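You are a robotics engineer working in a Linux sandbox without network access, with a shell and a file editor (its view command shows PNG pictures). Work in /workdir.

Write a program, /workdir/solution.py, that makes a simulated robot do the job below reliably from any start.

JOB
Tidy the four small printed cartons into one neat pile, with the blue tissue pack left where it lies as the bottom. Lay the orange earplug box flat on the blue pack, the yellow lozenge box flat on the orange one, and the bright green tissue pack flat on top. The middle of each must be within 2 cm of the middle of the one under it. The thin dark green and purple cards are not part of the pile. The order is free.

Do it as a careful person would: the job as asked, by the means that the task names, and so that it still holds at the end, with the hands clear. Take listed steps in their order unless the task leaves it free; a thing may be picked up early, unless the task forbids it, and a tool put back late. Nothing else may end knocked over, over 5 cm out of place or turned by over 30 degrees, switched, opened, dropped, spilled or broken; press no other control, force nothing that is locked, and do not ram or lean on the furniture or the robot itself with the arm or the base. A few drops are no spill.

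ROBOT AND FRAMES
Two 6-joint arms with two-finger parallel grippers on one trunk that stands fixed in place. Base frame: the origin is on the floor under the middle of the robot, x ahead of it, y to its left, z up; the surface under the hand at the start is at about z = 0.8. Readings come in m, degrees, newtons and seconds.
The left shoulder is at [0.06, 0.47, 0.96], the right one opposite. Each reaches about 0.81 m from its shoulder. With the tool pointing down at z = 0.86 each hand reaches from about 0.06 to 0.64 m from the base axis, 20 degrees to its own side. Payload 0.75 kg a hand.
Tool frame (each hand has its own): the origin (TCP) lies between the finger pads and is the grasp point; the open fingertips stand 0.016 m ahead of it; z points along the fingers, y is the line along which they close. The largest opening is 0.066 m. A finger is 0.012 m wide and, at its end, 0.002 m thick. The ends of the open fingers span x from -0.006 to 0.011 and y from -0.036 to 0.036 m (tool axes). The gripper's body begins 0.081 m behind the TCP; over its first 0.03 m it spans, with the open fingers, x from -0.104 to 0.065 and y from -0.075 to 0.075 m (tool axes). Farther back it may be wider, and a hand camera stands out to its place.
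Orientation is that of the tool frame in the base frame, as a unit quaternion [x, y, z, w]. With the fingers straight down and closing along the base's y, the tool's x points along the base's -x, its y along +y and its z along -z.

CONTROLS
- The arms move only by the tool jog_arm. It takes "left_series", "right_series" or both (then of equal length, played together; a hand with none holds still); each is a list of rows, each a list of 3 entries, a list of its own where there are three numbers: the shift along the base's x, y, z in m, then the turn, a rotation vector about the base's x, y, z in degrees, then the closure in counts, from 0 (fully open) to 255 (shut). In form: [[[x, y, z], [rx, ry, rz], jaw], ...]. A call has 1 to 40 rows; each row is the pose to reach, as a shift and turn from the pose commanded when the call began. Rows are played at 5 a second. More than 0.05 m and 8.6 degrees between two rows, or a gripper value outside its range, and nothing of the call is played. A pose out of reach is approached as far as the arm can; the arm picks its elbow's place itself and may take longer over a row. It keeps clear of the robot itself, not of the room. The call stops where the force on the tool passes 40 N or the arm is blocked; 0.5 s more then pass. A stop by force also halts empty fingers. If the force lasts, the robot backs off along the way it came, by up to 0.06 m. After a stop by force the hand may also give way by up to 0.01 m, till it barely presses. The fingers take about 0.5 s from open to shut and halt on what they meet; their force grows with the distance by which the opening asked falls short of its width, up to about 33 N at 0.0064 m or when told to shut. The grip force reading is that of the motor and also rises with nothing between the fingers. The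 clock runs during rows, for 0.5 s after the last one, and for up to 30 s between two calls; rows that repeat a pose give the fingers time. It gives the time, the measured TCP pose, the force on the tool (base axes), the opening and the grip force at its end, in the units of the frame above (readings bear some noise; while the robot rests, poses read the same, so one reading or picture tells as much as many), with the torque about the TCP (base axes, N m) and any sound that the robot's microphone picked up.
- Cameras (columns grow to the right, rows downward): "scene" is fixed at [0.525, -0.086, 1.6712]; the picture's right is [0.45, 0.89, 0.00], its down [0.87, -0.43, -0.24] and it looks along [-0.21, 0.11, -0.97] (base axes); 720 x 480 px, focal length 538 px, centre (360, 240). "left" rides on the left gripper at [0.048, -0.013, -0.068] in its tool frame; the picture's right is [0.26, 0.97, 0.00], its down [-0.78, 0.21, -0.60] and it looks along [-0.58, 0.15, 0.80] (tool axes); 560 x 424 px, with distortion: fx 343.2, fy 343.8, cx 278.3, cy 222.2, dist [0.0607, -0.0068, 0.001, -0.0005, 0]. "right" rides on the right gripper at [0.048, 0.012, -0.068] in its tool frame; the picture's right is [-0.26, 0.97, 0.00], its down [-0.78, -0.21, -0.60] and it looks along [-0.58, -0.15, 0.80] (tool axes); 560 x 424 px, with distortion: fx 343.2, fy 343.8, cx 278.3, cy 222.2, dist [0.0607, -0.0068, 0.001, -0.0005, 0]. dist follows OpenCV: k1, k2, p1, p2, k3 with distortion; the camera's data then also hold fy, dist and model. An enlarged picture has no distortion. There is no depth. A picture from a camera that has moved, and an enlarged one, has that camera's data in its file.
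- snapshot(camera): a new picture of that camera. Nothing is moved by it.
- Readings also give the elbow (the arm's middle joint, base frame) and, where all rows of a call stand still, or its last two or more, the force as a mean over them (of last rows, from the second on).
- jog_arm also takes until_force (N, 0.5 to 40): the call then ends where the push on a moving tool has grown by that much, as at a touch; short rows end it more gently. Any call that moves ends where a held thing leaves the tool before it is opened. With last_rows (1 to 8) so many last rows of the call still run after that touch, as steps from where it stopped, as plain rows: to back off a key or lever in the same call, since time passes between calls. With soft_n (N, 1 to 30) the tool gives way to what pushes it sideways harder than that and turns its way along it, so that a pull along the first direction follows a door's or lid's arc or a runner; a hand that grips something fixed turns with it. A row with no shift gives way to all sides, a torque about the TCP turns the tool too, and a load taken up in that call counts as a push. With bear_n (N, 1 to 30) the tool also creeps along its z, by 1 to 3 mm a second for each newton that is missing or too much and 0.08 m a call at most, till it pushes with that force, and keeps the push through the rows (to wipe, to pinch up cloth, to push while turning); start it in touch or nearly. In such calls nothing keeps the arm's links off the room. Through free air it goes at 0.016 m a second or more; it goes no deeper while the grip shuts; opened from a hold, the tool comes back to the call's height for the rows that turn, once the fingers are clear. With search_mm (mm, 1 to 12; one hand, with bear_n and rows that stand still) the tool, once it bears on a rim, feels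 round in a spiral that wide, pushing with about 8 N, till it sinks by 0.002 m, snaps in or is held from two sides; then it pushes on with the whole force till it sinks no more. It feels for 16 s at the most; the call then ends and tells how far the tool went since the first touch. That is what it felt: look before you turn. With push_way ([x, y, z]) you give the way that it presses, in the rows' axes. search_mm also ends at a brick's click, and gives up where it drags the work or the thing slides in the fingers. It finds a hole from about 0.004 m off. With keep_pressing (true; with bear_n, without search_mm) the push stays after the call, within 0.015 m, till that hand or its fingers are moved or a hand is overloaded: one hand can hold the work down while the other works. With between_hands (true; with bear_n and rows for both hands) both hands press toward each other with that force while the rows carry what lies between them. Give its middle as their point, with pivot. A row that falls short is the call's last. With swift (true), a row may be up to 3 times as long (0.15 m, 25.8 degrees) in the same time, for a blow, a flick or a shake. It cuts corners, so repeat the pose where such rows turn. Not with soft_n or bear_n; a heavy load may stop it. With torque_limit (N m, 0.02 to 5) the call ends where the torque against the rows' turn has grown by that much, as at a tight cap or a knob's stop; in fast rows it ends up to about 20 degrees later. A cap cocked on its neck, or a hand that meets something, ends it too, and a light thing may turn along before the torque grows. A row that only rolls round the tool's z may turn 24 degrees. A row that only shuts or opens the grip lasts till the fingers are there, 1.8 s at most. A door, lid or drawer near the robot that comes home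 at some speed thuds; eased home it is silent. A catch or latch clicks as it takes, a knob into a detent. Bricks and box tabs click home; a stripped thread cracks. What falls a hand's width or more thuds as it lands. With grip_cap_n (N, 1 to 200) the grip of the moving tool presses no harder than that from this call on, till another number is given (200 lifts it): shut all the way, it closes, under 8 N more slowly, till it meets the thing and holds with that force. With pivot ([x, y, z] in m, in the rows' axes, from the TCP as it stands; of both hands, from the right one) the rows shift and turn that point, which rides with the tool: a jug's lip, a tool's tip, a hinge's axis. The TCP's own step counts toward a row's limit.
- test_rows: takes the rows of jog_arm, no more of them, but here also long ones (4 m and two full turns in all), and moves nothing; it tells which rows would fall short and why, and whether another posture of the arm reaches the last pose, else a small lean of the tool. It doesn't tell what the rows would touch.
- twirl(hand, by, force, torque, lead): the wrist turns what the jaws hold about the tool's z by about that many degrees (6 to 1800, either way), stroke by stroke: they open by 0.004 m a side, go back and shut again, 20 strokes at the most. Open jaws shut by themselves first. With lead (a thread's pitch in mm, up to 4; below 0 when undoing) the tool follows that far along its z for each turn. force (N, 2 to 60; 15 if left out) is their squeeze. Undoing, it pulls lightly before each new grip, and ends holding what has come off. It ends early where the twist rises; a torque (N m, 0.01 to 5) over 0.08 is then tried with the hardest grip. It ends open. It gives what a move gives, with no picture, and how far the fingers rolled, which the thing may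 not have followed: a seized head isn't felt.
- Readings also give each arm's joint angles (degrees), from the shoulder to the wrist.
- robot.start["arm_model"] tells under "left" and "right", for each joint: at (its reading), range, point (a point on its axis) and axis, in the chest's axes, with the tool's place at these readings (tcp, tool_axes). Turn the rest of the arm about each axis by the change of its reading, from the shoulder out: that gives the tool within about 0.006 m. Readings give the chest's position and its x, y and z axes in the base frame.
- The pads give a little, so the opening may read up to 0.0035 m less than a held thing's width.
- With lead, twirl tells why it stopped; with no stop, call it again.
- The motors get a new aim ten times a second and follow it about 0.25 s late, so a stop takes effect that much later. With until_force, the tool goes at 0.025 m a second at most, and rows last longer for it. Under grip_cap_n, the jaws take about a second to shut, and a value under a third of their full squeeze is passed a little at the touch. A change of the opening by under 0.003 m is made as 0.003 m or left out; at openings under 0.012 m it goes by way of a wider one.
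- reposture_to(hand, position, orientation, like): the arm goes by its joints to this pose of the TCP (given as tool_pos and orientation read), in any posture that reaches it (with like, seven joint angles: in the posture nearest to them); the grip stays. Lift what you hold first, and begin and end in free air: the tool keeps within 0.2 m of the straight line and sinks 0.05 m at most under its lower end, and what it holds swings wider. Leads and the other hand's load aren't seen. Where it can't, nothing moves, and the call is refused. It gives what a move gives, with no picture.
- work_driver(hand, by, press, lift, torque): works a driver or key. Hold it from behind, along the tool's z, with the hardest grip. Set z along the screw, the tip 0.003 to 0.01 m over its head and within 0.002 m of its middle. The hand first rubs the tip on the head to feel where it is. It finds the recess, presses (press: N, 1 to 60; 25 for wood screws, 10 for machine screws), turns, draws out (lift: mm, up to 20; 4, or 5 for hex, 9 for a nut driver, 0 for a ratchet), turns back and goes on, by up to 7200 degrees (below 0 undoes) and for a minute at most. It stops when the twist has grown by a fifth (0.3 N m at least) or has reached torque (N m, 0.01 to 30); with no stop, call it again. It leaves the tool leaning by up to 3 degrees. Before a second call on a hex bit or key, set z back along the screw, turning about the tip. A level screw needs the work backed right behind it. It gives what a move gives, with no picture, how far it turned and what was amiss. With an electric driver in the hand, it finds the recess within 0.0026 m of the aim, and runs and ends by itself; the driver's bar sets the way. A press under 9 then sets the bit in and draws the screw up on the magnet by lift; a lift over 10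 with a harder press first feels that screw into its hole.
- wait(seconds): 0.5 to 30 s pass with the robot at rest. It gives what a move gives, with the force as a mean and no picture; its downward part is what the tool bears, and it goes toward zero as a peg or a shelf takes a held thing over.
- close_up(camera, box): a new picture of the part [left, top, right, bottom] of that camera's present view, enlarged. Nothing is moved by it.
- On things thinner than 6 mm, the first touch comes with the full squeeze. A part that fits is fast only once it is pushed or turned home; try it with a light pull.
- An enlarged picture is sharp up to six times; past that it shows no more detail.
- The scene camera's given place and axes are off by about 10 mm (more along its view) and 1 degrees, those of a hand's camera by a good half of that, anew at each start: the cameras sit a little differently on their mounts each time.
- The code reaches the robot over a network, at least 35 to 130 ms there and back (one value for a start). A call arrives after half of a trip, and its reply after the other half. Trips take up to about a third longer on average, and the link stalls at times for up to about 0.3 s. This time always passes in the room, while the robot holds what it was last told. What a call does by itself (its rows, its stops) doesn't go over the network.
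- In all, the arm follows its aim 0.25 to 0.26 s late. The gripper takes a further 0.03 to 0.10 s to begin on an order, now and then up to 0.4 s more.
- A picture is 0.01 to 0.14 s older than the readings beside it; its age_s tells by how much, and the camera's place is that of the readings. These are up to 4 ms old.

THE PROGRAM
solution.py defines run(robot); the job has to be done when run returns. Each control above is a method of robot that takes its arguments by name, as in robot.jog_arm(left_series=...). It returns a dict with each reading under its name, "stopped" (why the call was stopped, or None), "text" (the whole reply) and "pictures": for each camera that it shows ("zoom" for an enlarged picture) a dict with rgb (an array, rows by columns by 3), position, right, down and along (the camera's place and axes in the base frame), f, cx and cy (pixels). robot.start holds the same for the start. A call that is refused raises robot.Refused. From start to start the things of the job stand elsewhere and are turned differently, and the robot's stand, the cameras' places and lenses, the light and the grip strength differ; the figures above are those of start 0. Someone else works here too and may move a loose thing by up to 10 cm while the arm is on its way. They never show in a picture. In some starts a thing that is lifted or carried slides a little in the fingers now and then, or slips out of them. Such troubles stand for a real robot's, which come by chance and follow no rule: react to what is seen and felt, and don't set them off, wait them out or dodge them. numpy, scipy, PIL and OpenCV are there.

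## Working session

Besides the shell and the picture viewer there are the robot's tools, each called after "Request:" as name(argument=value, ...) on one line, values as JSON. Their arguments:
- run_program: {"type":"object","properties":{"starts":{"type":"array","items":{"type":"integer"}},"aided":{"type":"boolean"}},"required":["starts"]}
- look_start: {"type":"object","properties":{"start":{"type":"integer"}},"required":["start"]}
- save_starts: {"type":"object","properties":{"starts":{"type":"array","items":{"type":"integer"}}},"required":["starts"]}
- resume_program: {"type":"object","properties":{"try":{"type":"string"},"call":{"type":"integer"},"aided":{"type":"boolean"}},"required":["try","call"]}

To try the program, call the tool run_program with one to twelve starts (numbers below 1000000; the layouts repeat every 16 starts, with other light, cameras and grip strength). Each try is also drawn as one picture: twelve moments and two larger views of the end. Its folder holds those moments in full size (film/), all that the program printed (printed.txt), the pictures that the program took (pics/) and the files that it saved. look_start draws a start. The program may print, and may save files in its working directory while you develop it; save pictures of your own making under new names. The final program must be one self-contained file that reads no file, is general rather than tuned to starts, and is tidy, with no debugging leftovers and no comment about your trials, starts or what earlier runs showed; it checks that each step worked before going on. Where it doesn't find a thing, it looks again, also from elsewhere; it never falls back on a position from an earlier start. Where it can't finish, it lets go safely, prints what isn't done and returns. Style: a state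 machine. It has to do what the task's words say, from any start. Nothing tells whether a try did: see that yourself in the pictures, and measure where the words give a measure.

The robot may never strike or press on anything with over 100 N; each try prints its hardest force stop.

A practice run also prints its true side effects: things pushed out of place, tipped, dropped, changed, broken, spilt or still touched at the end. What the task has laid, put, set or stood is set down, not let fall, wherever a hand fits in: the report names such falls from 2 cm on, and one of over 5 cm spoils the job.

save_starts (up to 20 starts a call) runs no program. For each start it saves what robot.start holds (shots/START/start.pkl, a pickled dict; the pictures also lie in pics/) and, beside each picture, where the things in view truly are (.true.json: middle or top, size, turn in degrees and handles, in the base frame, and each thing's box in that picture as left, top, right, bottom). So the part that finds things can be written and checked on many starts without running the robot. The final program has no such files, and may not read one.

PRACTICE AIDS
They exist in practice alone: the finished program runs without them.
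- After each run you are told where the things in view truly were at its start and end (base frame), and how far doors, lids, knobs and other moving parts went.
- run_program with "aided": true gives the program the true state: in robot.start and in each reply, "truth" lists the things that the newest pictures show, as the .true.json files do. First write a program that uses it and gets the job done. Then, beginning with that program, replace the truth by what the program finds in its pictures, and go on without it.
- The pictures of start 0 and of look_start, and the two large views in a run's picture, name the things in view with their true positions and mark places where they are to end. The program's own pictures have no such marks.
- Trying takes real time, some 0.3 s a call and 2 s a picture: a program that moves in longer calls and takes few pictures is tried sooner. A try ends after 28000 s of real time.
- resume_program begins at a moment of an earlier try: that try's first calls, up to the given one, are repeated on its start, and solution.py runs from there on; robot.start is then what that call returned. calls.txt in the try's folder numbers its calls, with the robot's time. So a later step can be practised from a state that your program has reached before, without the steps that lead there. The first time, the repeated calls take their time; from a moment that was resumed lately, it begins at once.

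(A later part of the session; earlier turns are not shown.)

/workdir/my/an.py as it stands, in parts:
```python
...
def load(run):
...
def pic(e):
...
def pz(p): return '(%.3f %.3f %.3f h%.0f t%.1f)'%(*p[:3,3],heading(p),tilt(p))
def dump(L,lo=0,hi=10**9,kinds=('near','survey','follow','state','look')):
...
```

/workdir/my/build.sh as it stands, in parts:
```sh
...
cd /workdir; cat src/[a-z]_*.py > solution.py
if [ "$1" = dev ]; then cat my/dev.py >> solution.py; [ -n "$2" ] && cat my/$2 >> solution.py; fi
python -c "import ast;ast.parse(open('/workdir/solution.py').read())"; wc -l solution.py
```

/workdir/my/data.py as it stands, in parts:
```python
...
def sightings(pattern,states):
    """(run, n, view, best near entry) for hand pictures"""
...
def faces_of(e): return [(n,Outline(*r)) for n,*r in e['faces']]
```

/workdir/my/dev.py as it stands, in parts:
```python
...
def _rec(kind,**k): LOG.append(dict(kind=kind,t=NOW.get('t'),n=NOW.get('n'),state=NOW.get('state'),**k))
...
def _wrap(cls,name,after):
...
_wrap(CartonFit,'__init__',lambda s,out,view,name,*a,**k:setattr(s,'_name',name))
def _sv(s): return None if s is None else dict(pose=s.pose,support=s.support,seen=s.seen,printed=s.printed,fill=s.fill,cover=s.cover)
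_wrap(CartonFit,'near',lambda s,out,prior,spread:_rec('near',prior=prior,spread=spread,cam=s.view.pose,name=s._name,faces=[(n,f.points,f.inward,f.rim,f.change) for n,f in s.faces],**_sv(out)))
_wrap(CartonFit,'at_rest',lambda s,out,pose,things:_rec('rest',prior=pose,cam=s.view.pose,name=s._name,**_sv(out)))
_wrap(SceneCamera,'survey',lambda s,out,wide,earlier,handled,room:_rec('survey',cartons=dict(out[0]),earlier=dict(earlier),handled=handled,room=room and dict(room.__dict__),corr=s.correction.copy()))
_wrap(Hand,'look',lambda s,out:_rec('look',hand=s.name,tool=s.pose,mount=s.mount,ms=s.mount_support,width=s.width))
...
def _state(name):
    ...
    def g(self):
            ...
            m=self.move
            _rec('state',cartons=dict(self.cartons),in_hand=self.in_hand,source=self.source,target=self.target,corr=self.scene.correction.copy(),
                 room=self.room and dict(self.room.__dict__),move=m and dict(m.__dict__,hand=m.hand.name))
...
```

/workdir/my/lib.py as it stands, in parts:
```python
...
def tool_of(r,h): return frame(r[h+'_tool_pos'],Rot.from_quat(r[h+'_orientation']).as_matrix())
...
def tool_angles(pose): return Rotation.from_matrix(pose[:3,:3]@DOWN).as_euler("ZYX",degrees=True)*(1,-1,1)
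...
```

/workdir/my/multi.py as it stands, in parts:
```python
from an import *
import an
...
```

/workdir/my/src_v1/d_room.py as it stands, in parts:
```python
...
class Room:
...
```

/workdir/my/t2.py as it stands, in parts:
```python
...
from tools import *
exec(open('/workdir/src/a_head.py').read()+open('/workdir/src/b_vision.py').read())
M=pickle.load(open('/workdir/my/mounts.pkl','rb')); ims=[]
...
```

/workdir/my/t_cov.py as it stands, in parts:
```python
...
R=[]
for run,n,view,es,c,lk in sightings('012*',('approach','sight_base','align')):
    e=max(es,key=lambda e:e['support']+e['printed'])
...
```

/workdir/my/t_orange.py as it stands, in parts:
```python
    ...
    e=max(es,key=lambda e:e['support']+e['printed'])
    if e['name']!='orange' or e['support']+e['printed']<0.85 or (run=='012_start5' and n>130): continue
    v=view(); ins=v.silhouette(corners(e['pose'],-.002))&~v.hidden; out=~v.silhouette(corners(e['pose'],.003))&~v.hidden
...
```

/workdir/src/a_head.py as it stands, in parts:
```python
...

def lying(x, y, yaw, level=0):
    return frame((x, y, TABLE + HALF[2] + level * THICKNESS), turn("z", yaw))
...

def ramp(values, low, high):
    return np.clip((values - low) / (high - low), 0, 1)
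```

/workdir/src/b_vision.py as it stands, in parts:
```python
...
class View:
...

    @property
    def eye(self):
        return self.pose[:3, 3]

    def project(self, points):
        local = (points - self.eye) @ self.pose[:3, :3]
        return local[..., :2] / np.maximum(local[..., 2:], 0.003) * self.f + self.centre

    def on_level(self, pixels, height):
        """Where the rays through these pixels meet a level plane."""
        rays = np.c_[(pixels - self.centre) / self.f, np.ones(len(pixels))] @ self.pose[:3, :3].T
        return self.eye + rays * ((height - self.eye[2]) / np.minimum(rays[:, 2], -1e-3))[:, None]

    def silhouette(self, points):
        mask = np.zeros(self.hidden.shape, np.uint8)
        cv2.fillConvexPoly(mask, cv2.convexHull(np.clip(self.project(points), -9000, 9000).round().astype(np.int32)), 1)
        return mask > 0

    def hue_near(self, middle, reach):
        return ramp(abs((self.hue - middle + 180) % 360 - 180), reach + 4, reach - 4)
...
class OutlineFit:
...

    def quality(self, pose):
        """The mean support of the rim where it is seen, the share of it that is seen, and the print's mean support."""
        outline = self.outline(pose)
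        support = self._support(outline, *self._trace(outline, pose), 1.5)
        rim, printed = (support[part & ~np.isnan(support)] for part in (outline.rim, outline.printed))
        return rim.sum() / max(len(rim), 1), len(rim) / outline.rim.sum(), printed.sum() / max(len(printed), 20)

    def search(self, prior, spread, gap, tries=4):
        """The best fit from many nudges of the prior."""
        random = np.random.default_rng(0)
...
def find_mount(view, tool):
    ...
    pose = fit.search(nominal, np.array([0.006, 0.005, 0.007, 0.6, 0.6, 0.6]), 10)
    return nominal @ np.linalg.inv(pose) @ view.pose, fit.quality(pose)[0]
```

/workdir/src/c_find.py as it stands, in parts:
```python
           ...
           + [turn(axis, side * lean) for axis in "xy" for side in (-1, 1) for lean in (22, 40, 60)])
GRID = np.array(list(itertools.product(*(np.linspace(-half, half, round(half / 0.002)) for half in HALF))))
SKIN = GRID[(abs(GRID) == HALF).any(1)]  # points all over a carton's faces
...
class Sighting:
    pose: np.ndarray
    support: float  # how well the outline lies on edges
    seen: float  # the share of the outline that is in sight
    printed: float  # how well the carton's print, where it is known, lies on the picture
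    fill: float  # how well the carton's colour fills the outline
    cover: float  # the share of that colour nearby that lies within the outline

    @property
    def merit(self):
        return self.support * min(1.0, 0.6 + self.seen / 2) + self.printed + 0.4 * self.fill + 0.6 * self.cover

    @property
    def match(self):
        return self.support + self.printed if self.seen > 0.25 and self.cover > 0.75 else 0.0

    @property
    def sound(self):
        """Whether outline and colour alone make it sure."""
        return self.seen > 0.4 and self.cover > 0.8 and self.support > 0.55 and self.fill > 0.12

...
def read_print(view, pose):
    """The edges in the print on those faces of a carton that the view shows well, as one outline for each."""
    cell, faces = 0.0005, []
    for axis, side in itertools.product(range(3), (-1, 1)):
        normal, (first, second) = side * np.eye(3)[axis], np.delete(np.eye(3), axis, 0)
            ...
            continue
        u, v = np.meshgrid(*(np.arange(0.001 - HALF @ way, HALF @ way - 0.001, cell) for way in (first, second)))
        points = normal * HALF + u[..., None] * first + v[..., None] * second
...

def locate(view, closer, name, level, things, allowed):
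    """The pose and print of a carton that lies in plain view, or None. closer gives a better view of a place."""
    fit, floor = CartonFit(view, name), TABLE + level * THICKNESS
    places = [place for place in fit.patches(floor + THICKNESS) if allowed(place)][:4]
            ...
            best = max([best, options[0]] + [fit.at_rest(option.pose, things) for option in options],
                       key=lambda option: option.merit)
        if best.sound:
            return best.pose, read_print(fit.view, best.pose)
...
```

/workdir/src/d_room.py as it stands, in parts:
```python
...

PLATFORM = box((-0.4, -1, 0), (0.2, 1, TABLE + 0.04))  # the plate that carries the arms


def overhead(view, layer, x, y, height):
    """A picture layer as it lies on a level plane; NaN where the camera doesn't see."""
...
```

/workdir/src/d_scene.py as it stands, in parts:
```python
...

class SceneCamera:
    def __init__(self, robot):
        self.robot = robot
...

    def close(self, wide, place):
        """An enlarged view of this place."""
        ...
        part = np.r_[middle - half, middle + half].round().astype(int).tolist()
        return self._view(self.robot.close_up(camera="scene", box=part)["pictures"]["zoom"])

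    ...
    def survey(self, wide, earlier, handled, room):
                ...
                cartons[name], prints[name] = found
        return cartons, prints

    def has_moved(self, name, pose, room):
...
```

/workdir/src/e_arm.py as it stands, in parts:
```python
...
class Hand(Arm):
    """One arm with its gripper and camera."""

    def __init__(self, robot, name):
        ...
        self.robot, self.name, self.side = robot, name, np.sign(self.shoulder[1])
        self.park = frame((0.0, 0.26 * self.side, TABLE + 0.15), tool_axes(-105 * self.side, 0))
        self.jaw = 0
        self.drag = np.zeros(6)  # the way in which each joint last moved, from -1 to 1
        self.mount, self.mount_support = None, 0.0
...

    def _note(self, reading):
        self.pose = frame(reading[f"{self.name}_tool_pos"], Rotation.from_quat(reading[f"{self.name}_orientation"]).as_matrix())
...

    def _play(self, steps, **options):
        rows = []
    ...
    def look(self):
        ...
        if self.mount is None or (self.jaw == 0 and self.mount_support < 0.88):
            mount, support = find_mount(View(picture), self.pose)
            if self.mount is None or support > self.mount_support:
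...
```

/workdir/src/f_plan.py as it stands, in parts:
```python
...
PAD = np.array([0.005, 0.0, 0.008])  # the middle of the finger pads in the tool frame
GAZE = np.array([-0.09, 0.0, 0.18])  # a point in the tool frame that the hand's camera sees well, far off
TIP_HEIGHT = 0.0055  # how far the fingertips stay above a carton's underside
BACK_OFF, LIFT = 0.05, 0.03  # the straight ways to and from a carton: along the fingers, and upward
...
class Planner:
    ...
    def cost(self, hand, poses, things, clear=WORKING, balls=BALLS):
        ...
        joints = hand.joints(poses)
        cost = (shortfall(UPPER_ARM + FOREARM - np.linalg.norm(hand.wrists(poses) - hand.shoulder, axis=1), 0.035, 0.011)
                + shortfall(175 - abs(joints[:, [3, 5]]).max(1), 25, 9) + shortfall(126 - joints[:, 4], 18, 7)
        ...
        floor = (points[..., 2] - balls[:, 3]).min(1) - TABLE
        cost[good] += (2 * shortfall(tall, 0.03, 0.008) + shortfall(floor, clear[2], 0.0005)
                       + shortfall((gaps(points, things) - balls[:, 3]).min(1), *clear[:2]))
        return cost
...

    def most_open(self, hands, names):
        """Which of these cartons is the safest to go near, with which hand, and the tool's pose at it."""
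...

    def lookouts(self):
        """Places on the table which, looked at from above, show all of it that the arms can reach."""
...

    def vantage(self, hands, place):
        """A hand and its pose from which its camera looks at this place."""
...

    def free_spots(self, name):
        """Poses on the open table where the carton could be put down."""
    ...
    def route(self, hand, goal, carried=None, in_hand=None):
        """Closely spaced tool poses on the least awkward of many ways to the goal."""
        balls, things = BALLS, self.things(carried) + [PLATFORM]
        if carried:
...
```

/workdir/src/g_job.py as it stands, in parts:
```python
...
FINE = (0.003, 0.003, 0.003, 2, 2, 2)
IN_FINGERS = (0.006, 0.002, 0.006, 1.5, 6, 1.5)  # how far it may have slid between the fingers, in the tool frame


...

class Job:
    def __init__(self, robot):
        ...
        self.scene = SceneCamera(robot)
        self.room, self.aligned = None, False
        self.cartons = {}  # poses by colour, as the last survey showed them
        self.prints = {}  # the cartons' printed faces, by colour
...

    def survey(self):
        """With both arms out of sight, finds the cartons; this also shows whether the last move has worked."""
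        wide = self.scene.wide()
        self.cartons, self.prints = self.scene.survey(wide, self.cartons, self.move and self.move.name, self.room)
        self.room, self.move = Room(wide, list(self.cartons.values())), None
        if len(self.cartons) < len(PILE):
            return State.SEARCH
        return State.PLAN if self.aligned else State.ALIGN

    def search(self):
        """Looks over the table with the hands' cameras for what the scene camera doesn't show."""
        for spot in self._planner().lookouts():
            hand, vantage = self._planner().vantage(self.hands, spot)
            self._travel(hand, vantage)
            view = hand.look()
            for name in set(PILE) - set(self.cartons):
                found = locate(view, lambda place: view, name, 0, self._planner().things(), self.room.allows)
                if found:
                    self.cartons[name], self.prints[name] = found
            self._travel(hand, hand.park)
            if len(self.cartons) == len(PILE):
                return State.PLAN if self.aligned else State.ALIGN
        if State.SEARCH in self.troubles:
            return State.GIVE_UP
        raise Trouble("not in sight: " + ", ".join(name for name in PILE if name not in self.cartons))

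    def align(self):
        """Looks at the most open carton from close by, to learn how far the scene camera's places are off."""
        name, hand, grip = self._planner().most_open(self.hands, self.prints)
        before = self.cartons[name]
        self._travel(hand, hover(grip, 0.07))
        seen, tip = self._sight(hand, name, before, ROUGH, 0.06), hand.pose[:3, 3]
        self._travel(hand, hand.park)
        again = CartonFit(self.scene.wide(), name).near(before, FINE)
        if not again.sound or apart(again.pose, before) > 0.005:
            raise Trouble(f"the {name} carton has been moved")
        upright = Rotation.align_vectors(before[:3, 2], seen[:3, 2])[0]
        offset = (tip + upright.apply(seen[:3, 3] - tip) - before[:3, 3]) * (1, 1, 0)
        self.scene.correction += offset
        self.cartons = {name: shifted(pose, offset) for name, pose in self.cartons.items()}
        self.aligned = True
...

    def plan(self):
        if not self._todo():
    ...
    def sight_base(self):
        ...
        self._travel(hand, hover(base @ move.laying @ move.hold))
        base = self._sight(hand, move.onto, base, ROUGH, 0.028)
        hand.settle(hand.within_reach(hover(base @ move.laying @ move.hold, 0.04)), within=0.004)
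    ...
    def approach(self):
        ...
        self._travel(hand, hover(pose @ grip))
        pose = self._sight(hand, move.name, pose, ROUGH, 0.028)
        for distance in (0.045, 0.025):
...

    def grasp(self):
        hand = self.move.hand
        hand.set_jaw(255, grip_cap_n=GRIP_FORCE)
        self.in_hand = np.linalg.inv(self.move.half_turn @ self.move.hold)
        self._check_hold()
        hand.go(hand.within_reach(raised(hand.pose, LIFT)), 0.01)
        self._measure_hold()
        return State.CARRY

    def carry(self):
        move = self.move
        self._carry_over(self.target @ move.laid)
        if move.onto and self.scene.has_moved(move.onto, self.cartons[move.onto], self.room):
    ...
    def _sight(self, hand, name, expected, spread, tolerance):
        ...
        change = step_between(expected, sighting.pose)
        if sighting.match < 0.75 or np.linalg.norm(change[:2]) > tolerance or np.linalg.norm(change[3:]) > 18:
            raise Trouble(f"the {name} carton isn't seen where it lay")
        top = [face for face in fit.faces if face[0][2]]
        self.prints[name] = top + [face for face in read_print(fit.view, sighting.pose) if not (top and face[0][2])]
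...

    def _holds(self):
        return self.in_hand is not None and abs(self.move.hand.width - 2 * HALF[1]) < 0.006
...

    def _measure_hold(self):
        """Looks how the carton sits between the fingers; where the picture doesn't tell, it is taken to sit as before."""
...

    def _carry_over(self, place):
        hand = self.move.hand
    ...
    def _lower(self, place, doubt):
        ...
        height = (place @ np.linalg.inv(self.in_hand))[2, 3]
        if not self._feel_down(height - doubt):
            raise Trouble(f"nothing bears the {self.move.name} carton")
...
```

```bash
cd /workdir/my && cat > t_search.py <<'E'
from data import *
import time
if not glob.glob('first.pkl'):
    D=[]
    for run,n,view,es,c,lk in sightings('012*',('approach','sight_base','align')):
        e=max(es,key=lambda e:e['support']+e['printed'])
        if es[0]['spread'][0]==.008 and e['support']+e['printed']>.84 and e['cover']>.7 and not(run=='012_start5' and n>80):
            D.append((run,n,pic(c),lk,e))
    pickle.dump(D[::3],open('first.pkl','wb'))
D=pickle.load(open('first.pkl','rb'))
def mk(p,lk,e):
    v=View(p); v.pose=e['cam']
    for side in (-1,1): v.hidden|=v.silhouette(apply(lk['tool'],finger_corners(side,lk['width'])))
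    return CartonFit(v,e['name'],faces=faces_of(e))
def old(fit,expected,spread=ROUGH,tolerance=.028):
    s=fit.near(expected,spread)
    if s.match<.95:
        g=[frame((*place[:2],expected[2,3]),expected[:3,:3]) for place in fit.patches(expected[2,3]+HALF[2])]
        g=[expected]+[x for x in g if apart(x,expected)<tolerance+.03][:2]
        s=max([s]+[fit.near(x,1.6*np.array(spread)) for x in g],key=lambda o:o.merit)
    return s
def grid_(fit,expected,spread=ROUGH,reach=.032,keep=3):
    span=np.arange(-reach,reach+1e-4,.004)
    steps=np.array([(x,y,z,0,0,w) for x in span for y in span for z in (-.008,0,.008) for w in (-3,3)])
    r=fit.rate(expected,steps,np.clip(.004*fit.pixels_per_metre(expected),2,14)); out=[]
    pix=steps[:,:2]
    for _ in range(keep):
        k=r.argmax(); out.append(fit.near(nudged(expected,steps[k]),(.004,.004,.005,3,3,3))); r[np.linalg.norm(pix-pix[k],axis=1)<.01]=-9
    return max(out,key=lambda s:s.merit)
for f in [globals()[a] for a in sys.argv[1:]]:
    rs=np.random.default_rng(1); ok=0; t=time.time(); bad=[]
    for run,n,p,lk,e in D:
        fit=mk(p,lk,e); a=rs.uniform(0,6.28); flat=lying(*e['pose'][:2,3],heading(e['pose'])); flat[2,3]=e['prior'][2,3]
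        prior=nudged(flat,(.025*np.cos(a),.025*np.sin(a),rs.normal()*.003,0,0,rs.normal()*2.5))
        s=f(fit,prior); d=np.linalg.norm(s.pose[:3,3]-e['pose'][:3,3])
        if d<.004: ok+=1
        else: bad.append((run[4:],n,round(d*1000),round(s.match,2),round(e['support']+e['printed'],2)))
    print(f.__name__,ok,'of',len(D),'%.1f s each'%((time.time()-t)/len(D)),bad)
E
python t_search.py old grid_
```

```text
old 37 of 37 0.3 s each []
grid_ 36 of 37 0.7 s each [('start10', 14, 4, np.float64(1.09), np.float64(1.12))]
```

```bash
cd /workdir/my && python an.py 012_start9 0 36 near,survey,state,look; python an.py 012_start15 64 73 near,survey,state,look;  python an.py 012_start15 22 28 near,survey,state,look; python multi.py 012_start9:18,19,20,21,22,25
```

```text
 11 survey  b(0.466 0.023 0.813 h119 t0.0) o(0.411 -0.149 0.813 h179 t0.0) y(0.466 0.174 0.813 h-1 t0.0) g(0.271 -0.026 0.813 h-1 t0.0)
 14 align   look r ms 0.71 (0.419 -0.149 0.905 h-0 t9.9)
 14 align   near d [17.5 -9.3 -3.9 -0.2 1.1 -1.6] sup 0.36 seen 0.52 prn 0.02 fill -0.89 cov 0.35
 14 align   near d [18.3 42.7 -1.4 3.6 1.0 -1.8] sup 0.85 seen 0.66 prn 0.49 fill 0.46 cov 1.00
 14 align   near d [0.5 2.3 -2.2 2.6 1.4 -1.6] sup 0.85 seen 0.66 prn 0.50 fill 0.46 cov 1.00
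 17 align   near d [0.1 -1.2 1.1 -0.5 0.3 0.4] sup 0.90 seen 1.00 prn 0.00 fill 0.64 cov 1.00
 17 align   corr [0.02  0.039 0.   ] None
 22 survey  b(0.486 0.062 0.813 h119 t0.0) o(0.431 -0.110 0.813 h-1 t0.0) y(0.486 0.213 0.826 h-0 t44.3) g(0.291 0.013 0.813 h179 t0.1)
 22 plan    corr [0.02  0.039 0.   ] ('yellow', None, 'left', 'p15', 'c1.0')
 25 approa  look l ms 0.77 (0.474 0.175 0.888 h170 t42.1)
 25 approa  near d [-6.8 -9.8 -14.0 -0.0 -0.2 -0.8] sup 0.59 seen 0.57 prn 0.10 fill 0.72 cov 0.98
 25 approa  near d [-6.8 -9.4 -15.9 -5.1 2.2 1.0] sup 0.59 seen 0.59 prn 0.15 fill 0.74 cov 0.97
 25 approa  near d [-12.9 19.2 -13.5 1.3 1.5 0.9] sup 0.64 seen 0.43 prn 0.04 fill 0.78 cov 0.79
 35 survey  y(0.487 0.213 0.813 h-1 t0.0) b(0.486 0.062 0.813 h119 t0.0) o(0.431 -0.110 0.813 h179 t0.0) g(0.291 0.013 0.813 h-1 t0.0)
 35 plan    corr [0.02  0.039 0.   ] ('orange', 'blue', 'left', 'p55', 'c4.0')
 69 survey  o(0.547 -0.243 0.813 h-0 t0.0) b(0.600 -0.075 0.813 h147 t0.0) y(0.381 0.145 0.813 h180 t0.0) g(0.375 -0.165 0.813 h-0 t0.0)
 69 plan    corr [-0.01  -0.016  0.   ] ('orange', 'blue', 'right', 'p55', 'c7.1')
 73 sight_  look r ms 0.88 (0.548 -0.061 0.866 h152 t54.7)
 73 sight_  near d [-0.8 18.6 5.8 3.8 0.9 2.2] sup 0.68 seen 0.84 prn 0.00 fill 0.27 cov 1.00
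 73 sight_  near d [-0.9 18.6 5.8 4.0 1.0 2.2] sup 0.68 seen 0.84 prn 0.00 fill 0.27 cov 1.00
 73 sight_  near d [-1.4 12.5 -17.0 4.2 0.9 2.5] sup 0.77 seen 0.36 prn 0.07 fill 0.65 cov 0.66
 22 survey  b(0.600 -0.075 0.813 h147 t0.0) o(0.547 -0.243 0.813 h-0 t0.0) y(0.381 0.145 0.813 h180 t0.0) g(0.375 -0.165 0.813 h-0 t0.0)
 22 plan    corr [-0.01  -0.016  0.   ] ('orange', 'blue', 'right', 'p50', 'c6.1')
 26 sight_  look r ms 0.83 (0.552 -0.059 0.871 h153 t49.7)
 26 sight_  near d [1.2 15.4 6.7 -2.4 -3.7 1.3] sup 0.74 seen 0.75 prn 0.52 fill 0.53 cov 1.00
 28 sight_  look r ms 0.85 (0.557 -0.046 0.867 h155 t54.3)
 28 sight_  near d [-0.1 1.1 1.0 0.3 -0.0 0.1] sup 0.69 seen 0.89 prn 0.44 fill 0.43 cov 1.00
```

```bash
cd /workdir/my && cat > t_off.py <<'E'
from data import *
S={}
for run,n,view,es,c,lk in sightings('012*',('approach','sight_base')):
    e=max(es,key=lambda e:e['support']+e['printed'])
    if es[0]['spread'][0]==.008 and e['support']+e['printed']>.84 and e['cover']>.7:
        before,seen,tip=es[0]['prior'],e['pose'],lk['tool'][:3,3]
        up=Rotation.align_vectors(before[:3,2],seen[:3,2])[0]
        S.setdefault((run,lk['hand']),[]).append(np.r_[(seen[:3,3]-before[:3,3])*1000,(tip+up.apply(seen[:3,3]-tip)-before[:3,3])*1000])
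for k,v in S.items():
    v=np.array(v); print(k,len(v),'mean',v.mean(0).round(),'max dev',abs(v-v.mean(0)).max(0).round())
E
python t_off.py; python - <<'E'
import sys; sys.path.insert(0,'/workdir/my')
from an import *
L=load('012_start9')
for e in L:
    if e['kind']=='rest' and 18<=e['n']<=22 and e['name']=='yellow': print(e['n'],pz(e['prior']),pz(e['pose']),'sup %.2f seen %.2f fill %.2f cov %.2f'%(e['support'],e['seen'],e['fill'],e['cover']))
E
```

```text
('012_start1', 'right') 14 mean [ 3.  2. -3.  2.  0. -4.] max dev [2. 2. 2. 2. 2. 2.]
('012_start10', 'right') 4 mean [ 4. -8. -1.  7. -8. -2.] max dev [10. 12.  7.  9. 10.  5.]
('012_start10', 'left') 4 mean [-4. -1. -4. -5. -2. -4.] max dev [4. 5. 4. 4. 5. 3.]
('012_start11', 'left') 6 mean [-8. -7. -4.  1. -5. -4.] max dev [ 3.  9.  6.  1. 10.  5.]
('012_start12', 'right') 6 mean [ 4. -2. -3.  6. -5. -3.] max dev [1. 2. 2. 3. 3. 2.]
('012_start12', 'left') 1 mean [ 3. -7. -2.  2. -4. -3.] max dev [0. 0. 0. 0. 0. 0.]
('012_start13', 'right') 6 mean [ 1. -2. -3.  1. -1. -3.] max dev [2. 2. 4. 2. 1. 4.]
('012_start14', 'right') 6 mean [ -5. -19.  -5.  -3. -20.  -4.] max dev [ 5. 52.  1.  5. 53.  0.]
('012_start14', 'left') 2 mean [-0. -2. -3.  1. -2. -3.] max dev [6. 5. 2. 6. 4. 1.]
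('012_start15', 'right') 16 mean [ 2. 18.  4. -1. 20.  2.] max dev [ 7. 10. 10.  7.  8.  7.]
('012_start15', 'left') 1 mean [ 2.  4. -5. -2.  1. -5.] max dev [0. 0. 0. 0. 0. 0.]
('012_start2', 'right') 4 mean [-1.  2. -3. -3.  2. -3.] max dev [1. 6. 3. 1. 5. 3.]
('012_start2', 'left') 2 mean [ 5. -3. -4.  3. -6. -4.] max dev [5. 2. 1. 6. 0. 1.]
('012_start4', 'left') 6 mean [ 7. 10. -3.  6.  6. -4.] max dev [2. 3. 1. 3. 2. 2.]
('012_start5', 'right') 24 mean [1. 4. 2. 0. 4. 1.] max dev [3. 5. 3. 3. 4. 3.]
('012_start8', 'right') 6 mean [ 3. -1. -2.  6. -3. -1.] max dev [14. 14. 10. 11. 13.  8.]
('012_start9', 'left') 8 mean [-4. -8. -3. -5. -9. -3.] max dev [6. 5. 5. 4. 4. 4.]
21 (0.487 0.212 0.813 h-1 t0.0) (0.486 0.213 0.827 h-0 t44.1) sup 0.92 seen 1.00 fill 0.82 cov 1.00
21 (0.486 0.213 0.814 h179 t0.0) (0.486 0.213 0.827 h180 t44.2) sup 0.92 seen 1.00 fill 0.82 cov 1.00
21 (0.486 0.227 0.826 h-0 t90.0) (0.486 0.222 0.836 h16 t31.1) sup 0.21 seen 1.00 fill 0.42 cov 0.91
21 (0.469 0.227 0.842 h146 t90.0) (0.465 0.230 0.867 h161 t85.2) sup 0.27 seen 1.00 fill 0.30 cov 0.51
21 (0.486 0.211 0.823 h-1 t22.0) (0.486 0.213 0.826 h-0 t44.2) sup 0.93 seen 1.00 fill 0.82 cov 1.00
21 (0.485 0.215 0.827 h-1 t40.0) (0.485 0.214 0.826 h3 t23.9) sup 0.52 seen 1.00 fill 0.67 cov 1.00
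21 (0.485 0.216 0.829 h-1 t60.0) (0.485 0.214 0.827 h5 t26.5) sup 0.46 seen 1.00 fill 0.66 cov 1.00
21 (0.486 0.214 0.822 h1 t22.0) (0.486 0.213 0.827 h-0 t44.4) sup 0.93 seen 1.00 fill 0.83 cov 1.00
21 (0.486 0.213 0.826 h1 t40.0) (0.486 0.213 0.827 h-0 t44.4) sup 0.93 seen 1.00 fill 0.82 cov 1.00
21 (0.485 0.217 0.829 h-1 t60.0) (0.486 0.213 0.827 h-0 t44.3) sup 0.92 seen 1.00 fill 0.82 cov 1.00
21 (0.486 0.214 0.826 h178 t22.0) (0.485 0.214 0.827 h-177 t17.6) sup 0.45 seen 1.00 fill 0.67 cov 1.00
21 (0.487 0.214 0.836 h1 t40.0) (0.485 0.216 0.851 h-23 t51.6) sup 0.42 seen 1.00 fill 0.51 cov 0.92
21 (0.498 0.214 0.843 h177 t60.0) (0.500 0.213 0.826 h178 t18.9) sup 0.62 seen 1.00 fill 0.51 cov 0.88
21 (0.486 0.214 0.826 h-2 t22.0) (0.486 0.213 0.826 h-0 t44.2) sup 0.93 seen 1.00 fill 0.82 cov 1.00
21 (0.484 0.214 0.836 h-2 t40.0) (0.486 0.213 0.826 h-0 t44.3) sup 0.93 seen 1.00 fill 0.82 cov 1.00
21 (0.498 0.214 0.843 h-2 t60.0) (0.500 0.213 0.826 h-2 t19.0) sup 0.62 seen 1.00 fill 0.51 cov 0.88
```

```bash
cd /workdir/my && python - <<'E'
from an import *
R=[]
for d in sorted(glob.glob('/workdir/runs/01[012]*')):
    try: L=load(d)
    except Exception: continue
    for e in L:
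        if e['kind']=='call' and e['name']=='jog_arm':
            h='left' if 'left_series' in e['args'] else 'right'; r=e['reply']; T=tool_of(r,h); a=Arm(np.array([.06 if 0 else 0,0,0]))
            j=r[h+'_joint angles']; R.append((np.linalg.norm(r[h+'_wrist_force']),j[3],j[5],j[1],T[0,3],tool_angles(T)[1],int(d.split('start')[1])))
R=np.array(R)
for lo in range(-10,140,10):
    m=(R[:,1]>=lo)&(R[:,1]<lo+10)
    if m.any(): print('elbow',lo,m.sum(),'F max %.0f p95 %.0f'%(R[m,0].max(),np.percentile(R[m,0],95)))
print(R[np.argsort(-R[:,0])[:14]].round(2))
E
```

```text
elbow 20 6 F max 38 p95 37
elbow 30 64 F max 38 p95 35
elbow 40 396 F max 39 p95 32
elbow 50 401 F max 33 p95 30
elbow 60 220 F max 29 p95 26
elbow 70 238 F max 27 p95 22
elbow 80 211 F max 23 p95 21
elbow 90 205 F max 22 p95 19
elbow 100 294 F max 24 p95 18
elbow 110 171 F max 17 p95 16
elbow 120 213 F max 17 p95 15
elbow 130 215 F max 15 p95 14
[[ 39.26  40.7   59.9   57.3    0.59  43.8   15.  ]
 [ 38.12  29.5   92.    52.2    0.55  30.05   4.  ]
 [ 37.54  31.    68.    60.7    0.58 -34.94  15.  ]
 [ 36.57  35.5   56.5   65.1    0.42  40.94   9.  ]
 [ 36.32  41.8   84.1   52.4    0.55  37.16   4.  ]
 [ 35.96  42.2   70.4   51.7    0.44  35.75   7.  ]
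 [ 35.59  37.2   63.5   57.9    0.6   59.03  15.  ]
 [ 35.34  41.7   70.6   52.6    0.44  35.52   7.  ]
 [ 34.96  29.3   67.3   63.5    0.59 -35.06  15.  ]
 [ 34.83  36.9   84.9   53.6    0.57  37.3    4.  ]
 [ 34.66  30.6   88.5   56.5    0.57  29.54   4.  ]
 [ 34.45  34.2   73.6   59.9    0.44  27.06   7.  ]
 [ 34.42  35.    73.2   58.9    0.44  27.54   7.  ]
 [ 34.2   37.5   83.3   54.1    0.57  31.81   4.  ]]
```

```bash
cd /workdir && rm -rf my/src_v2 && cp -r src my/src_v2 && cat > my/ed.py <<'E'
def sub(f,a,b):
    f='/workdir/'+f; s=open(f).read(); assert s.count(a)==1,(f,a[:60],s.count(a)); open(f,'w').write(s.replace(a,b))
def between(f,a,z,b):
    """replace from the start of a up to (not including) z"""
    f='/workdir/'+f; s=open(f).read(); assert s.count(a)==1,(f,a[:60],s.count(a)); i=s.index(a); j=s.index(z,i+1) if z else len(s); open(f,'w').write(s[:i]+b+s[j:])
E
cd my && python - <<'E'
from ed import *
# ---- vision
between('src/b_vision.py','    def quality(self, pose):','    def search(','''    def quality(self, pose):
        """The share of the rim that is seen, and the mean support of the rim, of the inner edges and of the print."""
        outline = self.outline(pose)
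        support = self._support(outline, *self._trace(outline, pose), 1.5)
        rim, ridges, printed = (support[part & ~np.isnan(support)]
                                for part in (outline.rim, ~outline.rim & ~outline.printed, outline.printed))
        return (len(rim) / outline.rim.sum(), padded_mean(rim, 0.0, 1), padded_mean(ridges, 0.4, 6), padded_mean(printed, 0.2, 20))

''')
sub('src/b_vision.py','fit.quality(pose)[0]','fit.quality(pose)[1]')
sub('src/a_head.py','''def ramp(values, low, high):
    return np.clip((values - low) / (high - low), 0, 1)
''','''def ramp(values, low, high):
    return np.clip((values - low) / (high - low), 0, 1)


def padded_mean(values, filler, least):
    """The mean of the values, filled up to a least number of them."""
    return (values.sum() + filler * max(least - len(values), 0)) / max(len(values), least)
''')
between('src/c_find.py','    support: float  # how well the outline','    @property\n    def sound','''    seen: float  # the share of the outline that is in sight
    support: float  # how well the outline lies on edges
    ridges: float  # how well the edges between its faces do
    printed: float  # how well the carton's print, where it is known, lies on the picture
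    fill: float  # how well the carton's colour fills the outline
    cover: float  # the share of that colour nearby that lies within the outline

    @property
    def merit(self):
        return (self.support * min(1.0, 0.6 + self.seen / 2) + 0.4 * self.ridges + self.printed
                + 0.3 * self.fill + 0.6 * self.cover)

    @property
    def match(self):
        return self.support + self.printed - max(0.0, 0.85 - self.cover) if self.seen > 0.25 else 0.0

''')
sub('src/c_find.py','''    cell, faces = 0.0005, []
''','''    faces = []
''')
sub('src/c_find.py','''        u, v = np.meshgrid(*(np.arange(0.001''','''        cell = np.clip(1.6 * np.linalg.norm(sight) / view.f, 0.0003, 0.0005)
        u, v = np.meshgrid(*(np.arange(0.001''')
sub('src/c_find.py','''

def locate(view''','''

class HeldFit(CartonFit):
    """A carton between the fingers. What lies behind it changes on the way, so its print counts more than its edges."""

    EDGES = 0.3

    def outline(self, pose):
        outline = super().outline(pose)
        outline.weight[~outline.printed] *= self.EDGES
        return outline

    def track(self, pose, down):
        """The carton's pose in the tool frame, given the last one; it is taken to have slid only if the picture says so."""
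        sightings = [self.near(pose, UNMOVED)] + [self.near(shifted(pose, sink * down), IN_FINGERS) for sink in (0, 0.012, 0.024)]
        scores = np.array([sighting.printed + self.EDGES * sighting.support for sighting in sightings]) + (0.05, 0, 0, 0)
        return sightings[scores.argmax()].pose if scores.max() > 0.4 else pose


def locate(view''')
sub('src/c_find.py','''GRID = np''','''UNMOVED = (0.001, 0.001, 0.001, 1, 0.5, 1)  # how a held carton's pose may change: shifts and turns in the tool frame
IN_FINGERS = (0.006, 0.002, 0.006, 1.5, 6, 1.5)
GRID = np''')
sub('src/c_find.py','''                       key=lambda option: option.merit)
        if best.sound:''','''                       key=lambda option: option.merit + 0.08 * (tilt(option.pose) < FLAT))
        if best.sound:''')
# ---- scene
between('src/d_scene.py','    def __init__(self, robot):','    def close(','''    """The camera above the table. Its frame is the one in which the job is planned."""

    def __init__(self, robot):
        self.robot = robot

    def wide(self):
        return View(self.robot.snapshot(camera="scene")["pictures"]["scene"])

''')
sub('src/d_scene.py','self._view(self.robot.close_up','View(self.robot.close_up')
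sub('src/d_scene.py','''        return cartons, prints
''','''        for lost, rider in itertools.product(set(earlier) - set(cartons), set(earlier) & set(cartons)):
            if overlap(earlier[lost], earlier[rider]) and apart(cartons[rider], earlier[rider]) > 0.02:
                return self.survey(wide, moved_along(earlier, rider, cartons[rider]), None, room)
        return cartons, prints
''')
sub('src/d_scene.py','''class SceneCamera:''','''def moved_along(cartons, rider, seen):
    """The cartons' poses if all those that touched one of them have been moved with it to where it is seen."""
    old = cartons[rider]
    yaw = (heading(seen) - heading(old) + 90) % 180 - 90
    motion = frame((*seen[:2, 3], old[2, 3]), turn("z", yaw)) @ frame(-old[:3, 3])
    return {name: motion @ pose if overlap(pose, old) else pose for name, pose in cartons.items()}


class SceneCamera:''')
# ---- arm
sub('src/d_room.py','''PLATFORM = box((-0.4, -1, 0), (0.2, 1, TABLE + 0.04))  # the plate that carries the arms


''','')
sub('src/e_arm.py','''    """One arm with its gripper and camera."""
''','''    """One arm with its gripper and camera. Its poses are shifted so that they agree with the scene camera's."""
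''')
sub('src/e_arm.py','''        self.park = frame((0.0, 0.26 * self.side, TABLE + 0.15), tool_axes(-105 * self.side, 0))
        self.jaw = 0
''','''        self.shift, self.aligned = np.zeros(3), False
        self.jaw = 0
''')
between('src/e_arm.py','    def _note(self, reading):','    def _play(','''    @property
    def park(self):
        return frame(self.shift + (0.0, 0.26 * self.side, TABLE + 0.15), tool_axes(-105 * self.side, 0))

    @property
    def plate(self):
        """The plate that carries the arms, as an obstacle."""
        return box((-0.4, -1, 0), (0.2, 1, TABLE + 0.04), frame(self.shift))

    def realign(self, shift):
        self.shift, self.shoulder, self.pose = self.shift + shift, self.shoulder + shift, shifted(self.pose, shift)
        self.aligned = True

    def _note(self, reading):
        axes = Rotation.from_quat(reading[f"{self.name}_orientation"]).as_matrix()
        self.pose = frame(self.shift + reading[f"{self.name}_tool_pos"], axes)
        self.width = reading[f"{self.name}_grip_width"]

''')
sub('src/e_arm.py','find_mount(View(picture), self.pose)','find_mount(View(picture), shifted(self.pose, -self.shift))')
# ---- planning
sub('src/f_plan.py','''GAZE = np.array([-0.09, 0.0, 0.18])  # a point in the tool frame that the hand's camera sees well, far off
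''','''NEAR_GAZE, FAR_GAZE = ((-0.03, 0, 0.1), 10), ((-0.09, 0, 0.18), -15)  # a point in the tool frame to look at, and a pitch
''')
sub('src/f_plan.py','axis=1), 0.035, 0.011)','axis=1), 0.06, 0.011)')
sub('src/f_plan.py','''        cost[good] += (2 * shortfall(tall, 0.03, 0.008) + shortfall(floor, clear[2], 0.0005)
                       + shortfall((gaps(points, things) - balls[:, 3]).min(1), *clear[:2]))''','''        cost[good] += (2 * shortfall(tall - 0.03 * (not hand.aligned), 0.03, 0.008) + shortfall(floor, clear[2], 0.0005)
                       + shortfall((gaps(points, things + [hand.plate]) - balls[:, 3]).min(1), *clear[:2]))''')
between('src/f_plan.py','    def most_open(','    def lookouts(','')
between('src/f_plan.py','    def vantage(','    def free_spots(','''    def vantage(self, hand, place, gaze):
        """A good pose for looking at a place, and its cost."""
        point, pitch = gaze
        yaws, leans = np.array(list(itertools.product(range(-90, 91, 15), (-10, 0, 10)))).T
        axes = np.array([tool_axes(yaw, pitch + lean) for yaw, lean in zip(yaws, leans)])
        poses = frames(place - axes @ point, axes)
        costs = self.cost(hand, poses, self.things(), TRAVELLING) + (leans / 20) ** 2 + (yaws / 180) ** 2
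        costs += shortfall(gaps(place, self.room.tall), 0.2, 0.0) + 0.2 * RANDOM.random(len(costs))
        return poses[costs.argmin()], costs.min()

''')
sub('src/f_plan.py','self.things(carried) + [PLATFORM]','self.things(carried)')
# ---- job
sub('src/g_job.py','''IN_FINGERS = (0.006, 0.002, 0.006, 1.5, 6, 1.5)  # how far it may have slid between the fingers, in the tool frame
''','''JUST_GRIPPED = (0.002, 0.002, 0.002, 4, 0.5, 4)  # and in the tool frame once the fingers have shut on it
''')
sub('src/g_job.py','''        self.room, self.aligned = None, False
''','''        self.room = None
        self.mismatch = None  # a hand, a carton and the shift that would make the hand see it where the survey did
''')
between('src/g_job.py','    def survey(self):','    def plan(self):','''    def survey(self):
        """With both arms out of sight, finds the cartons; this also shows whether the last move has worked."""
        wide, earlier = self.scene.wide(), self.cartons
        self.cartons, self.prints = self.scene.survey(wide, earlier, self.move and self.move.name, self.room)
        self.room, self.move = Room(wide, list(self.cartons.values())), None
        if self.mismatch:
            (hand, name, shift), self.mismatch = self.mismatch, None
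            if name in self.cartons and apart(self.cartons[name], earlier[name]) < 0.005:
                hand.realign(shift)
        if self.prints and not all(hand.aligned for hand in self.hands):
            return State.ALIGN
        return State.SEARCH if len(self.cartons) < len(PILE) else State.PLAN

    def search(self):
        """Looks over the table with the hands' cameras for what the scene camera doesn't show."""
        for spot in self._planner().lookouts():
            vantages = {hand: self._planner().vantage(hand, spot, FAR_GAZE) for hand in self.hands}
            hand = min(vantages, key=lambda hand: vantages[hand][1])
            if vantages[hand][1] > HOPELESS:
                continue
            self._travel(hand, vantages[hand][0])
            view = hand.look()
            for name in set(PILE) - set(self.cartons):
                found = locate(view, lambda place: view, name, 0, self._planner().things(), self.room.allows)
                if found:
                    self.cartons[name], self.prints[name] = found
            self._travel(hand, hand.park)
            if len(self.cartons) == len(PILE):
                return State.PLAN
        if State.SEARCH in self.troubles:
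            return State.GIVE_UP
        raise Trouble("not in sight: " + ", ".join(name for name in PILE if name not in self.cartons))

    def align(self):
        """Looks at the most open carton with a hand's camera, to learn how its places differ from the scene camera's."""
        hand = next(hand for hand in self.hands if not hand.aligned)
        vantages = {name: self._planner().vantage(hand, self.cartons[name][:3, 3], NEAR_GAZE) for name in self.prints}
        name = min(vantages, key=lambda name: vantages[name][1])
        self._travel(hand, vantages[name][0])
        self._note_mismatch(hand, name, self._sight(hand, name, self.cartons[name], ROUGH, 0.1))
        return State.PARK

''')
sub('src/g_job.py','base, ROUGH, 0.028)','base, ROUGH, 0.03)')
sub('src/g_job.py','pose, ROUGH, 0.028)','pose, ROUGH, 0.03)')
between('src/g_job.py','    def grasp(self):','    def carry(self):','''    def grasp(self):
        """Shuts the fingers, notes how the carton looks between them, and lifts it."""
        move, hand = self.move, self.move.hand
        hand.set_jaw(255, grip_cap_n=GRIP_FORCE)
        self.in_hand = squared(np.linalg.inv(hand.pose) @ self.source)
        fit = self._held_fit()
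        self.prints[move.name] += read_print(fit.view, fit.near(self.in_hand, JUST_GRIPPED).pose)
        hand.go(hand.within_reach(raised(hand.pose, LIFT)), 0.01)
        self._measure_hold()
        return State.CARRY

''')
sub('src/g_job.py','''class Job:''','''def squared(in_hand):
    """A carton's pose in the tool frame once the fingers have centred it and turned it square to them."""
    across = in_hand[:3, 1]
    axes = Rotation.align_vectors((0, np.sign(across[1]), 0), across)[0].as_matrix() @ in_hand[:3, :3]
    return frame(in_hand[:3, 3] * (1, 0, 1), axes)


class Job:''')
between('src/g_job.py','        if sighting.match < 0.75 or np','        top = [face','''        if sighting.match < 0.78 or abs(change[2]) > 0.02 or np.linalg.norm(change[3:]) > 18:
            raise Trouble(f"the {name} carton isn't seen where it lay")
        if np.linalg.norm(change[:2]) > tolerance:
            self._note_mismatch(hand, name, sighting.pose)
            raise Trouble(f"the {name} carton is seen {1000 * np.linalg.norm(change[:2]):.0f} mm from where it lay")
''')
sub('src/g_job.py','''    def _holds(self):''','''    def _note_mismatch(self, hand, name, seen):
        """If the next survey shows the carton unmoved, the difference is the hand's own error."""
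        surveyed, tip = self.cartons[name], hand.pose[:3, 3]
        upright = Rotation.align_vectors(surveyed[:3, 2], seen[:3, 2])[0]
        self.mismatch = hand, name, (surveyed[:3, 3] - tip - upright.apply(seen[:3, 3] - tip)) * (1, 1, 0)

    def _holds(self):''')
between('src/g_job.py','    def _measure_hold(self):','    def _carry_over(','''    def _held_fit(self):
        self._check_hold()
        view = self.move.hand.look()
        view.pose = self.move.hand.mount
        return HeldFit(view, self.move.name, faces=self.prints[self.move.name])

    def _measure_hold(self):
        self.in_hand = self._held_fit().track(self.in_hand, -self.move.hand.pose[2, :3])

''')
sub('src/g_job.py','self._feel_down(height - doubt):','self._feel_down(height - doubt - 0.01):')
# ---- harness
sub('my/dev.py',"printed=s.printed,","printed=s.printed,ridges=s.ridges,")
sub('my/dev.py',",corr=s.correction.copy()))",",corr=np.zeros(3)))")
sub('my/dev.py',"corr=self.scene.correction.copy(),","corr=np.r_[self.hands[0].shift[:2],self.hands[1].shift[:2]],")
sub('my/dev.py',"#HOOK","_wrap(HeldFit,'track',lambda s,out,pose,down:_rec('track',prior=pose,pose=out))\n#HOOK")
E
grep -n "PLATFORM\|correction\|self.aligned\|GAZE\|half_turn\|\.laid\|twist(" ../src/*.py; ./build.sh dev
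```

```text
../src/a_head.py:73:def twist(one, other):
../src/e_arm.py:94:        self.shift, self.aligned = np.zeros(3), False
../src/e_arm.py:111:        self.aligned = True
../src/f_plan.py:5:NEAR_GAZE, FAR_GAZE = ((-0.03, 0, 0.1), 10), ((-0.09, 0, 0.18), -15)  # a point in the tool frame to look at, and a pitch
../src/f_plan.py:40:    for half_turn, roll, skew, aside in itertools.product((0, 180), rolls, skews, sideways):
../src/f_plan.py:41:        axes = turn("z", half_turn + skew) @ turn("x", roll)
../src/f_plan.py:82:    def half_turn(self):
../src/f_plan.py:89:        return self.laying @ self.half_turn
../src/g_job.py:105:            vantages = {hand: self._planner().vantage(hand, spot, FAR_GAZE) for hand in self.hands}
../src/g_job.py:125:        vantages = {name: self._planner().vantage(hand, self.cartons[name][:3, 3], NEAR_GAZE) for name in self.prints}
../src/g_job.py:191:        self._carry_over(self.target @ move.laid)
../src/g_job.py:197:        self._lower(self.target @ self.move.laid, 0.007 if self.move.onto else 0.018)
../src/g_job.py:198:        self.cartons[self.move.name] = self.move.target @ self.move.laid
1503 solution.py
```

```bash
cd /workdir/my && python - <<'E'
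from ed import *
between('src/a_head.py','def twist(','def lying(','')
sub('src/g_job.py','''        self._lower(self.target @ self.move.laid, 0.007 if self.move.onto else 0.018)
        self.cartons[self.move.name] = self.move.target @ self.move.laid
''','''        move, planner = self.move, self._planner()
        tool = move.target @ move.laid @ np.linalg.inv(self.in_hand)
        if planner.cost(move.hand, tool[None], planner.things(move.name))[0] > 2 * HOPELESS:
            raise Trouble(f"the {move.name} carton has slid too far between the fingers")
        self._lower(self.target @ move.laid, 0.007 if move.onto else 0.018)
        self.cartons[move.name] = move.target @ move.laid
''')
E
cat > t_held.py <<'E'
from data import *
import time
for run in sys.argv[1:]:
    L=load(run); st={e['n']:e for e in L if e['kind']=='state' and e['state']=='approach'}; calls={e['n']:e for e in L if e['kind']=='call'}
    pose=None
    for _,n,view,es,c,lk in sightings(run,('grasp','carry','set_down','put_aside')):
        v=view(); name=es[0]['name']; h=lk['hand']
        if es[0]['state']=='grasp':
            a=max(k for k in st if k<n); pose=squared(np.linalg.inv(tool_of(calls[a+1]['reply'],h))@st[a]['source']); faces=faces_of(es[0]); first=pose
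            src=st[a]['source']; print(run,name,'p%.0f'%tool_angles(st[a]['move']['hold'])[1],end=': ')
        fit=HeldFit(v,name,faces=faces); new=fit.track(pose,-lk['tool'][2,:3]); s=fit.judge(new)
        d=step_between(first,new)*MM
        tr=min(c['truth'],key=lambda t:np.linalg.norm(np.array(t['centre'])-lk['tool'][:3,3]))
        est=np.degrees(np.arccos(abs((lk['tool']@new)[:3,2]@src[:3,2])))
        print('| %d x%.0f z%.0f p%.1f prn %.2f tilt %.0f/%s'%(n,d[0],d[2],d[4],s.printed,est,tr.get('tilt')),end=' ')
        if es[0]['state']=='grasp': faces=faces+read_print(v,new)
        pose=new
        if es[0]['state']=='set_down': print()
E
python t_held.py 012_start1 012_start15 012_start8 012_start11
```

```text
012_start1 orange p50: | 41 x4 z3 p6.5 prn 0.59 tilt 7/0 | 44 x4 z3 p6.5 prn 0.55 tilt 1/7 | 47 x4 z3 p6.5 prn 0.54 tilt 2/6 
012_start1 yellow p50: | 84 x1 z-0 p0.1 prn 0.52 tilt 1/0 | 86 x1 z-0 p0.2 prn 0.55 tilt 1/1 | 91 x1 z0 p0.4 prn 0.53 tilt 10/11 
| 106 x1 z0 p12.6 prn 0.55 tilt 3/1 | 109 x1 z0 p12.6 prn 0.56 tilt 2/4 | 111 x1 z0 p12.6 prn 0.56 tilt 1/4 012_start1 yellow p55: | 153 x1 z1 p1.3 prn 0.34 tilt 2/0 | 155 x1 z1 p1.5 prn 0.47 tilt 4/5 | 160 x1 z1 p1.5 prn 0.48 tilt 0/1 
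012_start1 green p50: | 215 x0 z-0 p0.0 prn 0.51 tilt 0/1 012_start1 green p55: | 246 x1 z1 p1.5 prn 0.29 tilt 2/0 | 249 x7 z5 p6.6 prn 0.29 tilt 7/3 | 253 x7 z5 p6.5 prn 0.26 tilt 1/9 
| 267 x4 z2 p9.2 prn 0.37 tilt 3/2 | 271 x4 z2 p9.1 prn 0.37 tilt 1/6 | 273 x4 z2 p9.1 prn 0.36 tilt 0/6 012_start1 green p50: | 320 x-0 z0 p-0.8 prn 0.29 tilt 2/0 | 323 x2 z2 p0.4 prn 0.38 tilt 4/3 | 328 x2 z2 p0.3 prn 0.39 tilt 2/1 
012_start15 orange p-30: | 125 x-1 z-0 p0.2 prn 0.51 tilt 5/0 | 128 x-1 z-0 p0.3 prn 0.51 tilt 7/10 | 133 x-1 z-0 p0.4 prn 0.50 tilt 6/8 | 135 x-1 z-0 p0.4 prn 0.53 tilt 2/5 | 138 x-1 z-0 p0.4 prn 0.51 tilt 2/4 012_start15 orange p40: | 182 x1 z0 p0.1 prn 0.48 tilt 0/0 | 184 x1 z1 p0.1 prn 0.49 tilt 5/5 | 189 x1 z1 p0.1 prn 0.48 tilt 5/6 
012_start15 yellow p10: | 225 x-1 z0 p0.1 prn 0.46 tilt 0/0 | 230 x-1 z0 p0.0 prn 0.43 tilt 3/3 | 232 x-2 z0 p-0.1 prn 0.43 tilt 3/2 
012_start15 yellow p55: | 275 x1 z-0 p-0.1 prn 0.48 tilt 0/0 | 278 x1 z-0 p-0.0 prn 0.52 tilt 6/6 | 281 x1 z-0 p0.1 prn 0.52 tilt 9/9 
| 295 x2 z-0 p12.3 prn 0.48 tilt 3/0 | 298 x2 z-0 p12.3 prn 0.51 tilt 4/5 | 300 x2 z-0 p12.3 prn 0.49 tilt 4/4 012_start15 yellow p40: | 340 x0 z-0 p-0.1 prn 0.51 tilt 1/0 | 344 x0 z-0 p-0.1 prn 0.47 tilt 5/5 | 349 x0 z-0 p-0.1 prn 0.48 tilt 5/5 
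012_start15 green p55: | 386 x1 z0 p-0.2 prn 0.27 tilt 0/0 | 389 x2 z0 p-0.2 prn 0.46 tilt 3/0 | 392 x2 z0 p-0.1 prn 0.45 tilt 3/1 
012_start8 orange p25: | 38 x-2 z-0 p0.1 prn 0.40 tilt 0/1 | 41 x-2 z-0 p0.0 prn 0.47 tilt 2/1 | 45 x-2 z-0 p0.0 prn 0.47 tilt 2/1 
012_start8 yellow p55: | 83 x-1 z-1 p0.4 prn 0.39 tilt 3/0 | 86 x-1 z-1 p0.4 prn 0.47 tilt 4/2 | 89 x-1 z-1 p0.4 prn 0.48 tilt 4/1 
012_start8 green p10: | 128 x2 z0 p-0.6 prn 0.54 tilt 1/0 | 131 x2 z-0 p-0.6 prn 0.47 tilt 1/2 | 135 x2 z-0 p-0.6 prn 0.48 tilt 1/2 
012_start11 orange p10: | 38 x-4 z-0 p-0.2 prn 0.59 tilt 0/1 | 40 x-4 z0 p-0.4 prn 0.48 tilt 0/1 | 44 x-4 z0 p-0.6 prn 0.48 tilt 1/0 
012_start11 yellow p10: | 83 x3 z1 p-0.1 prn 0.55 tilt 0/1 | 88 x3 z0 p-0.1 prn 0.44 tilt 2/1 | 91 x3 z0 p-0.1 prn 0.44 tilt 1/1 
012_start11 green p10: | 135 x3 z0 p-0.3 prn 0.57 tilt 0/0 | 140 x3 z0 p-0.3 prn 0.52 tilt 1/1 | 143 x3 z0 p-0.2 prn 0.52 tilt 1/1 
```

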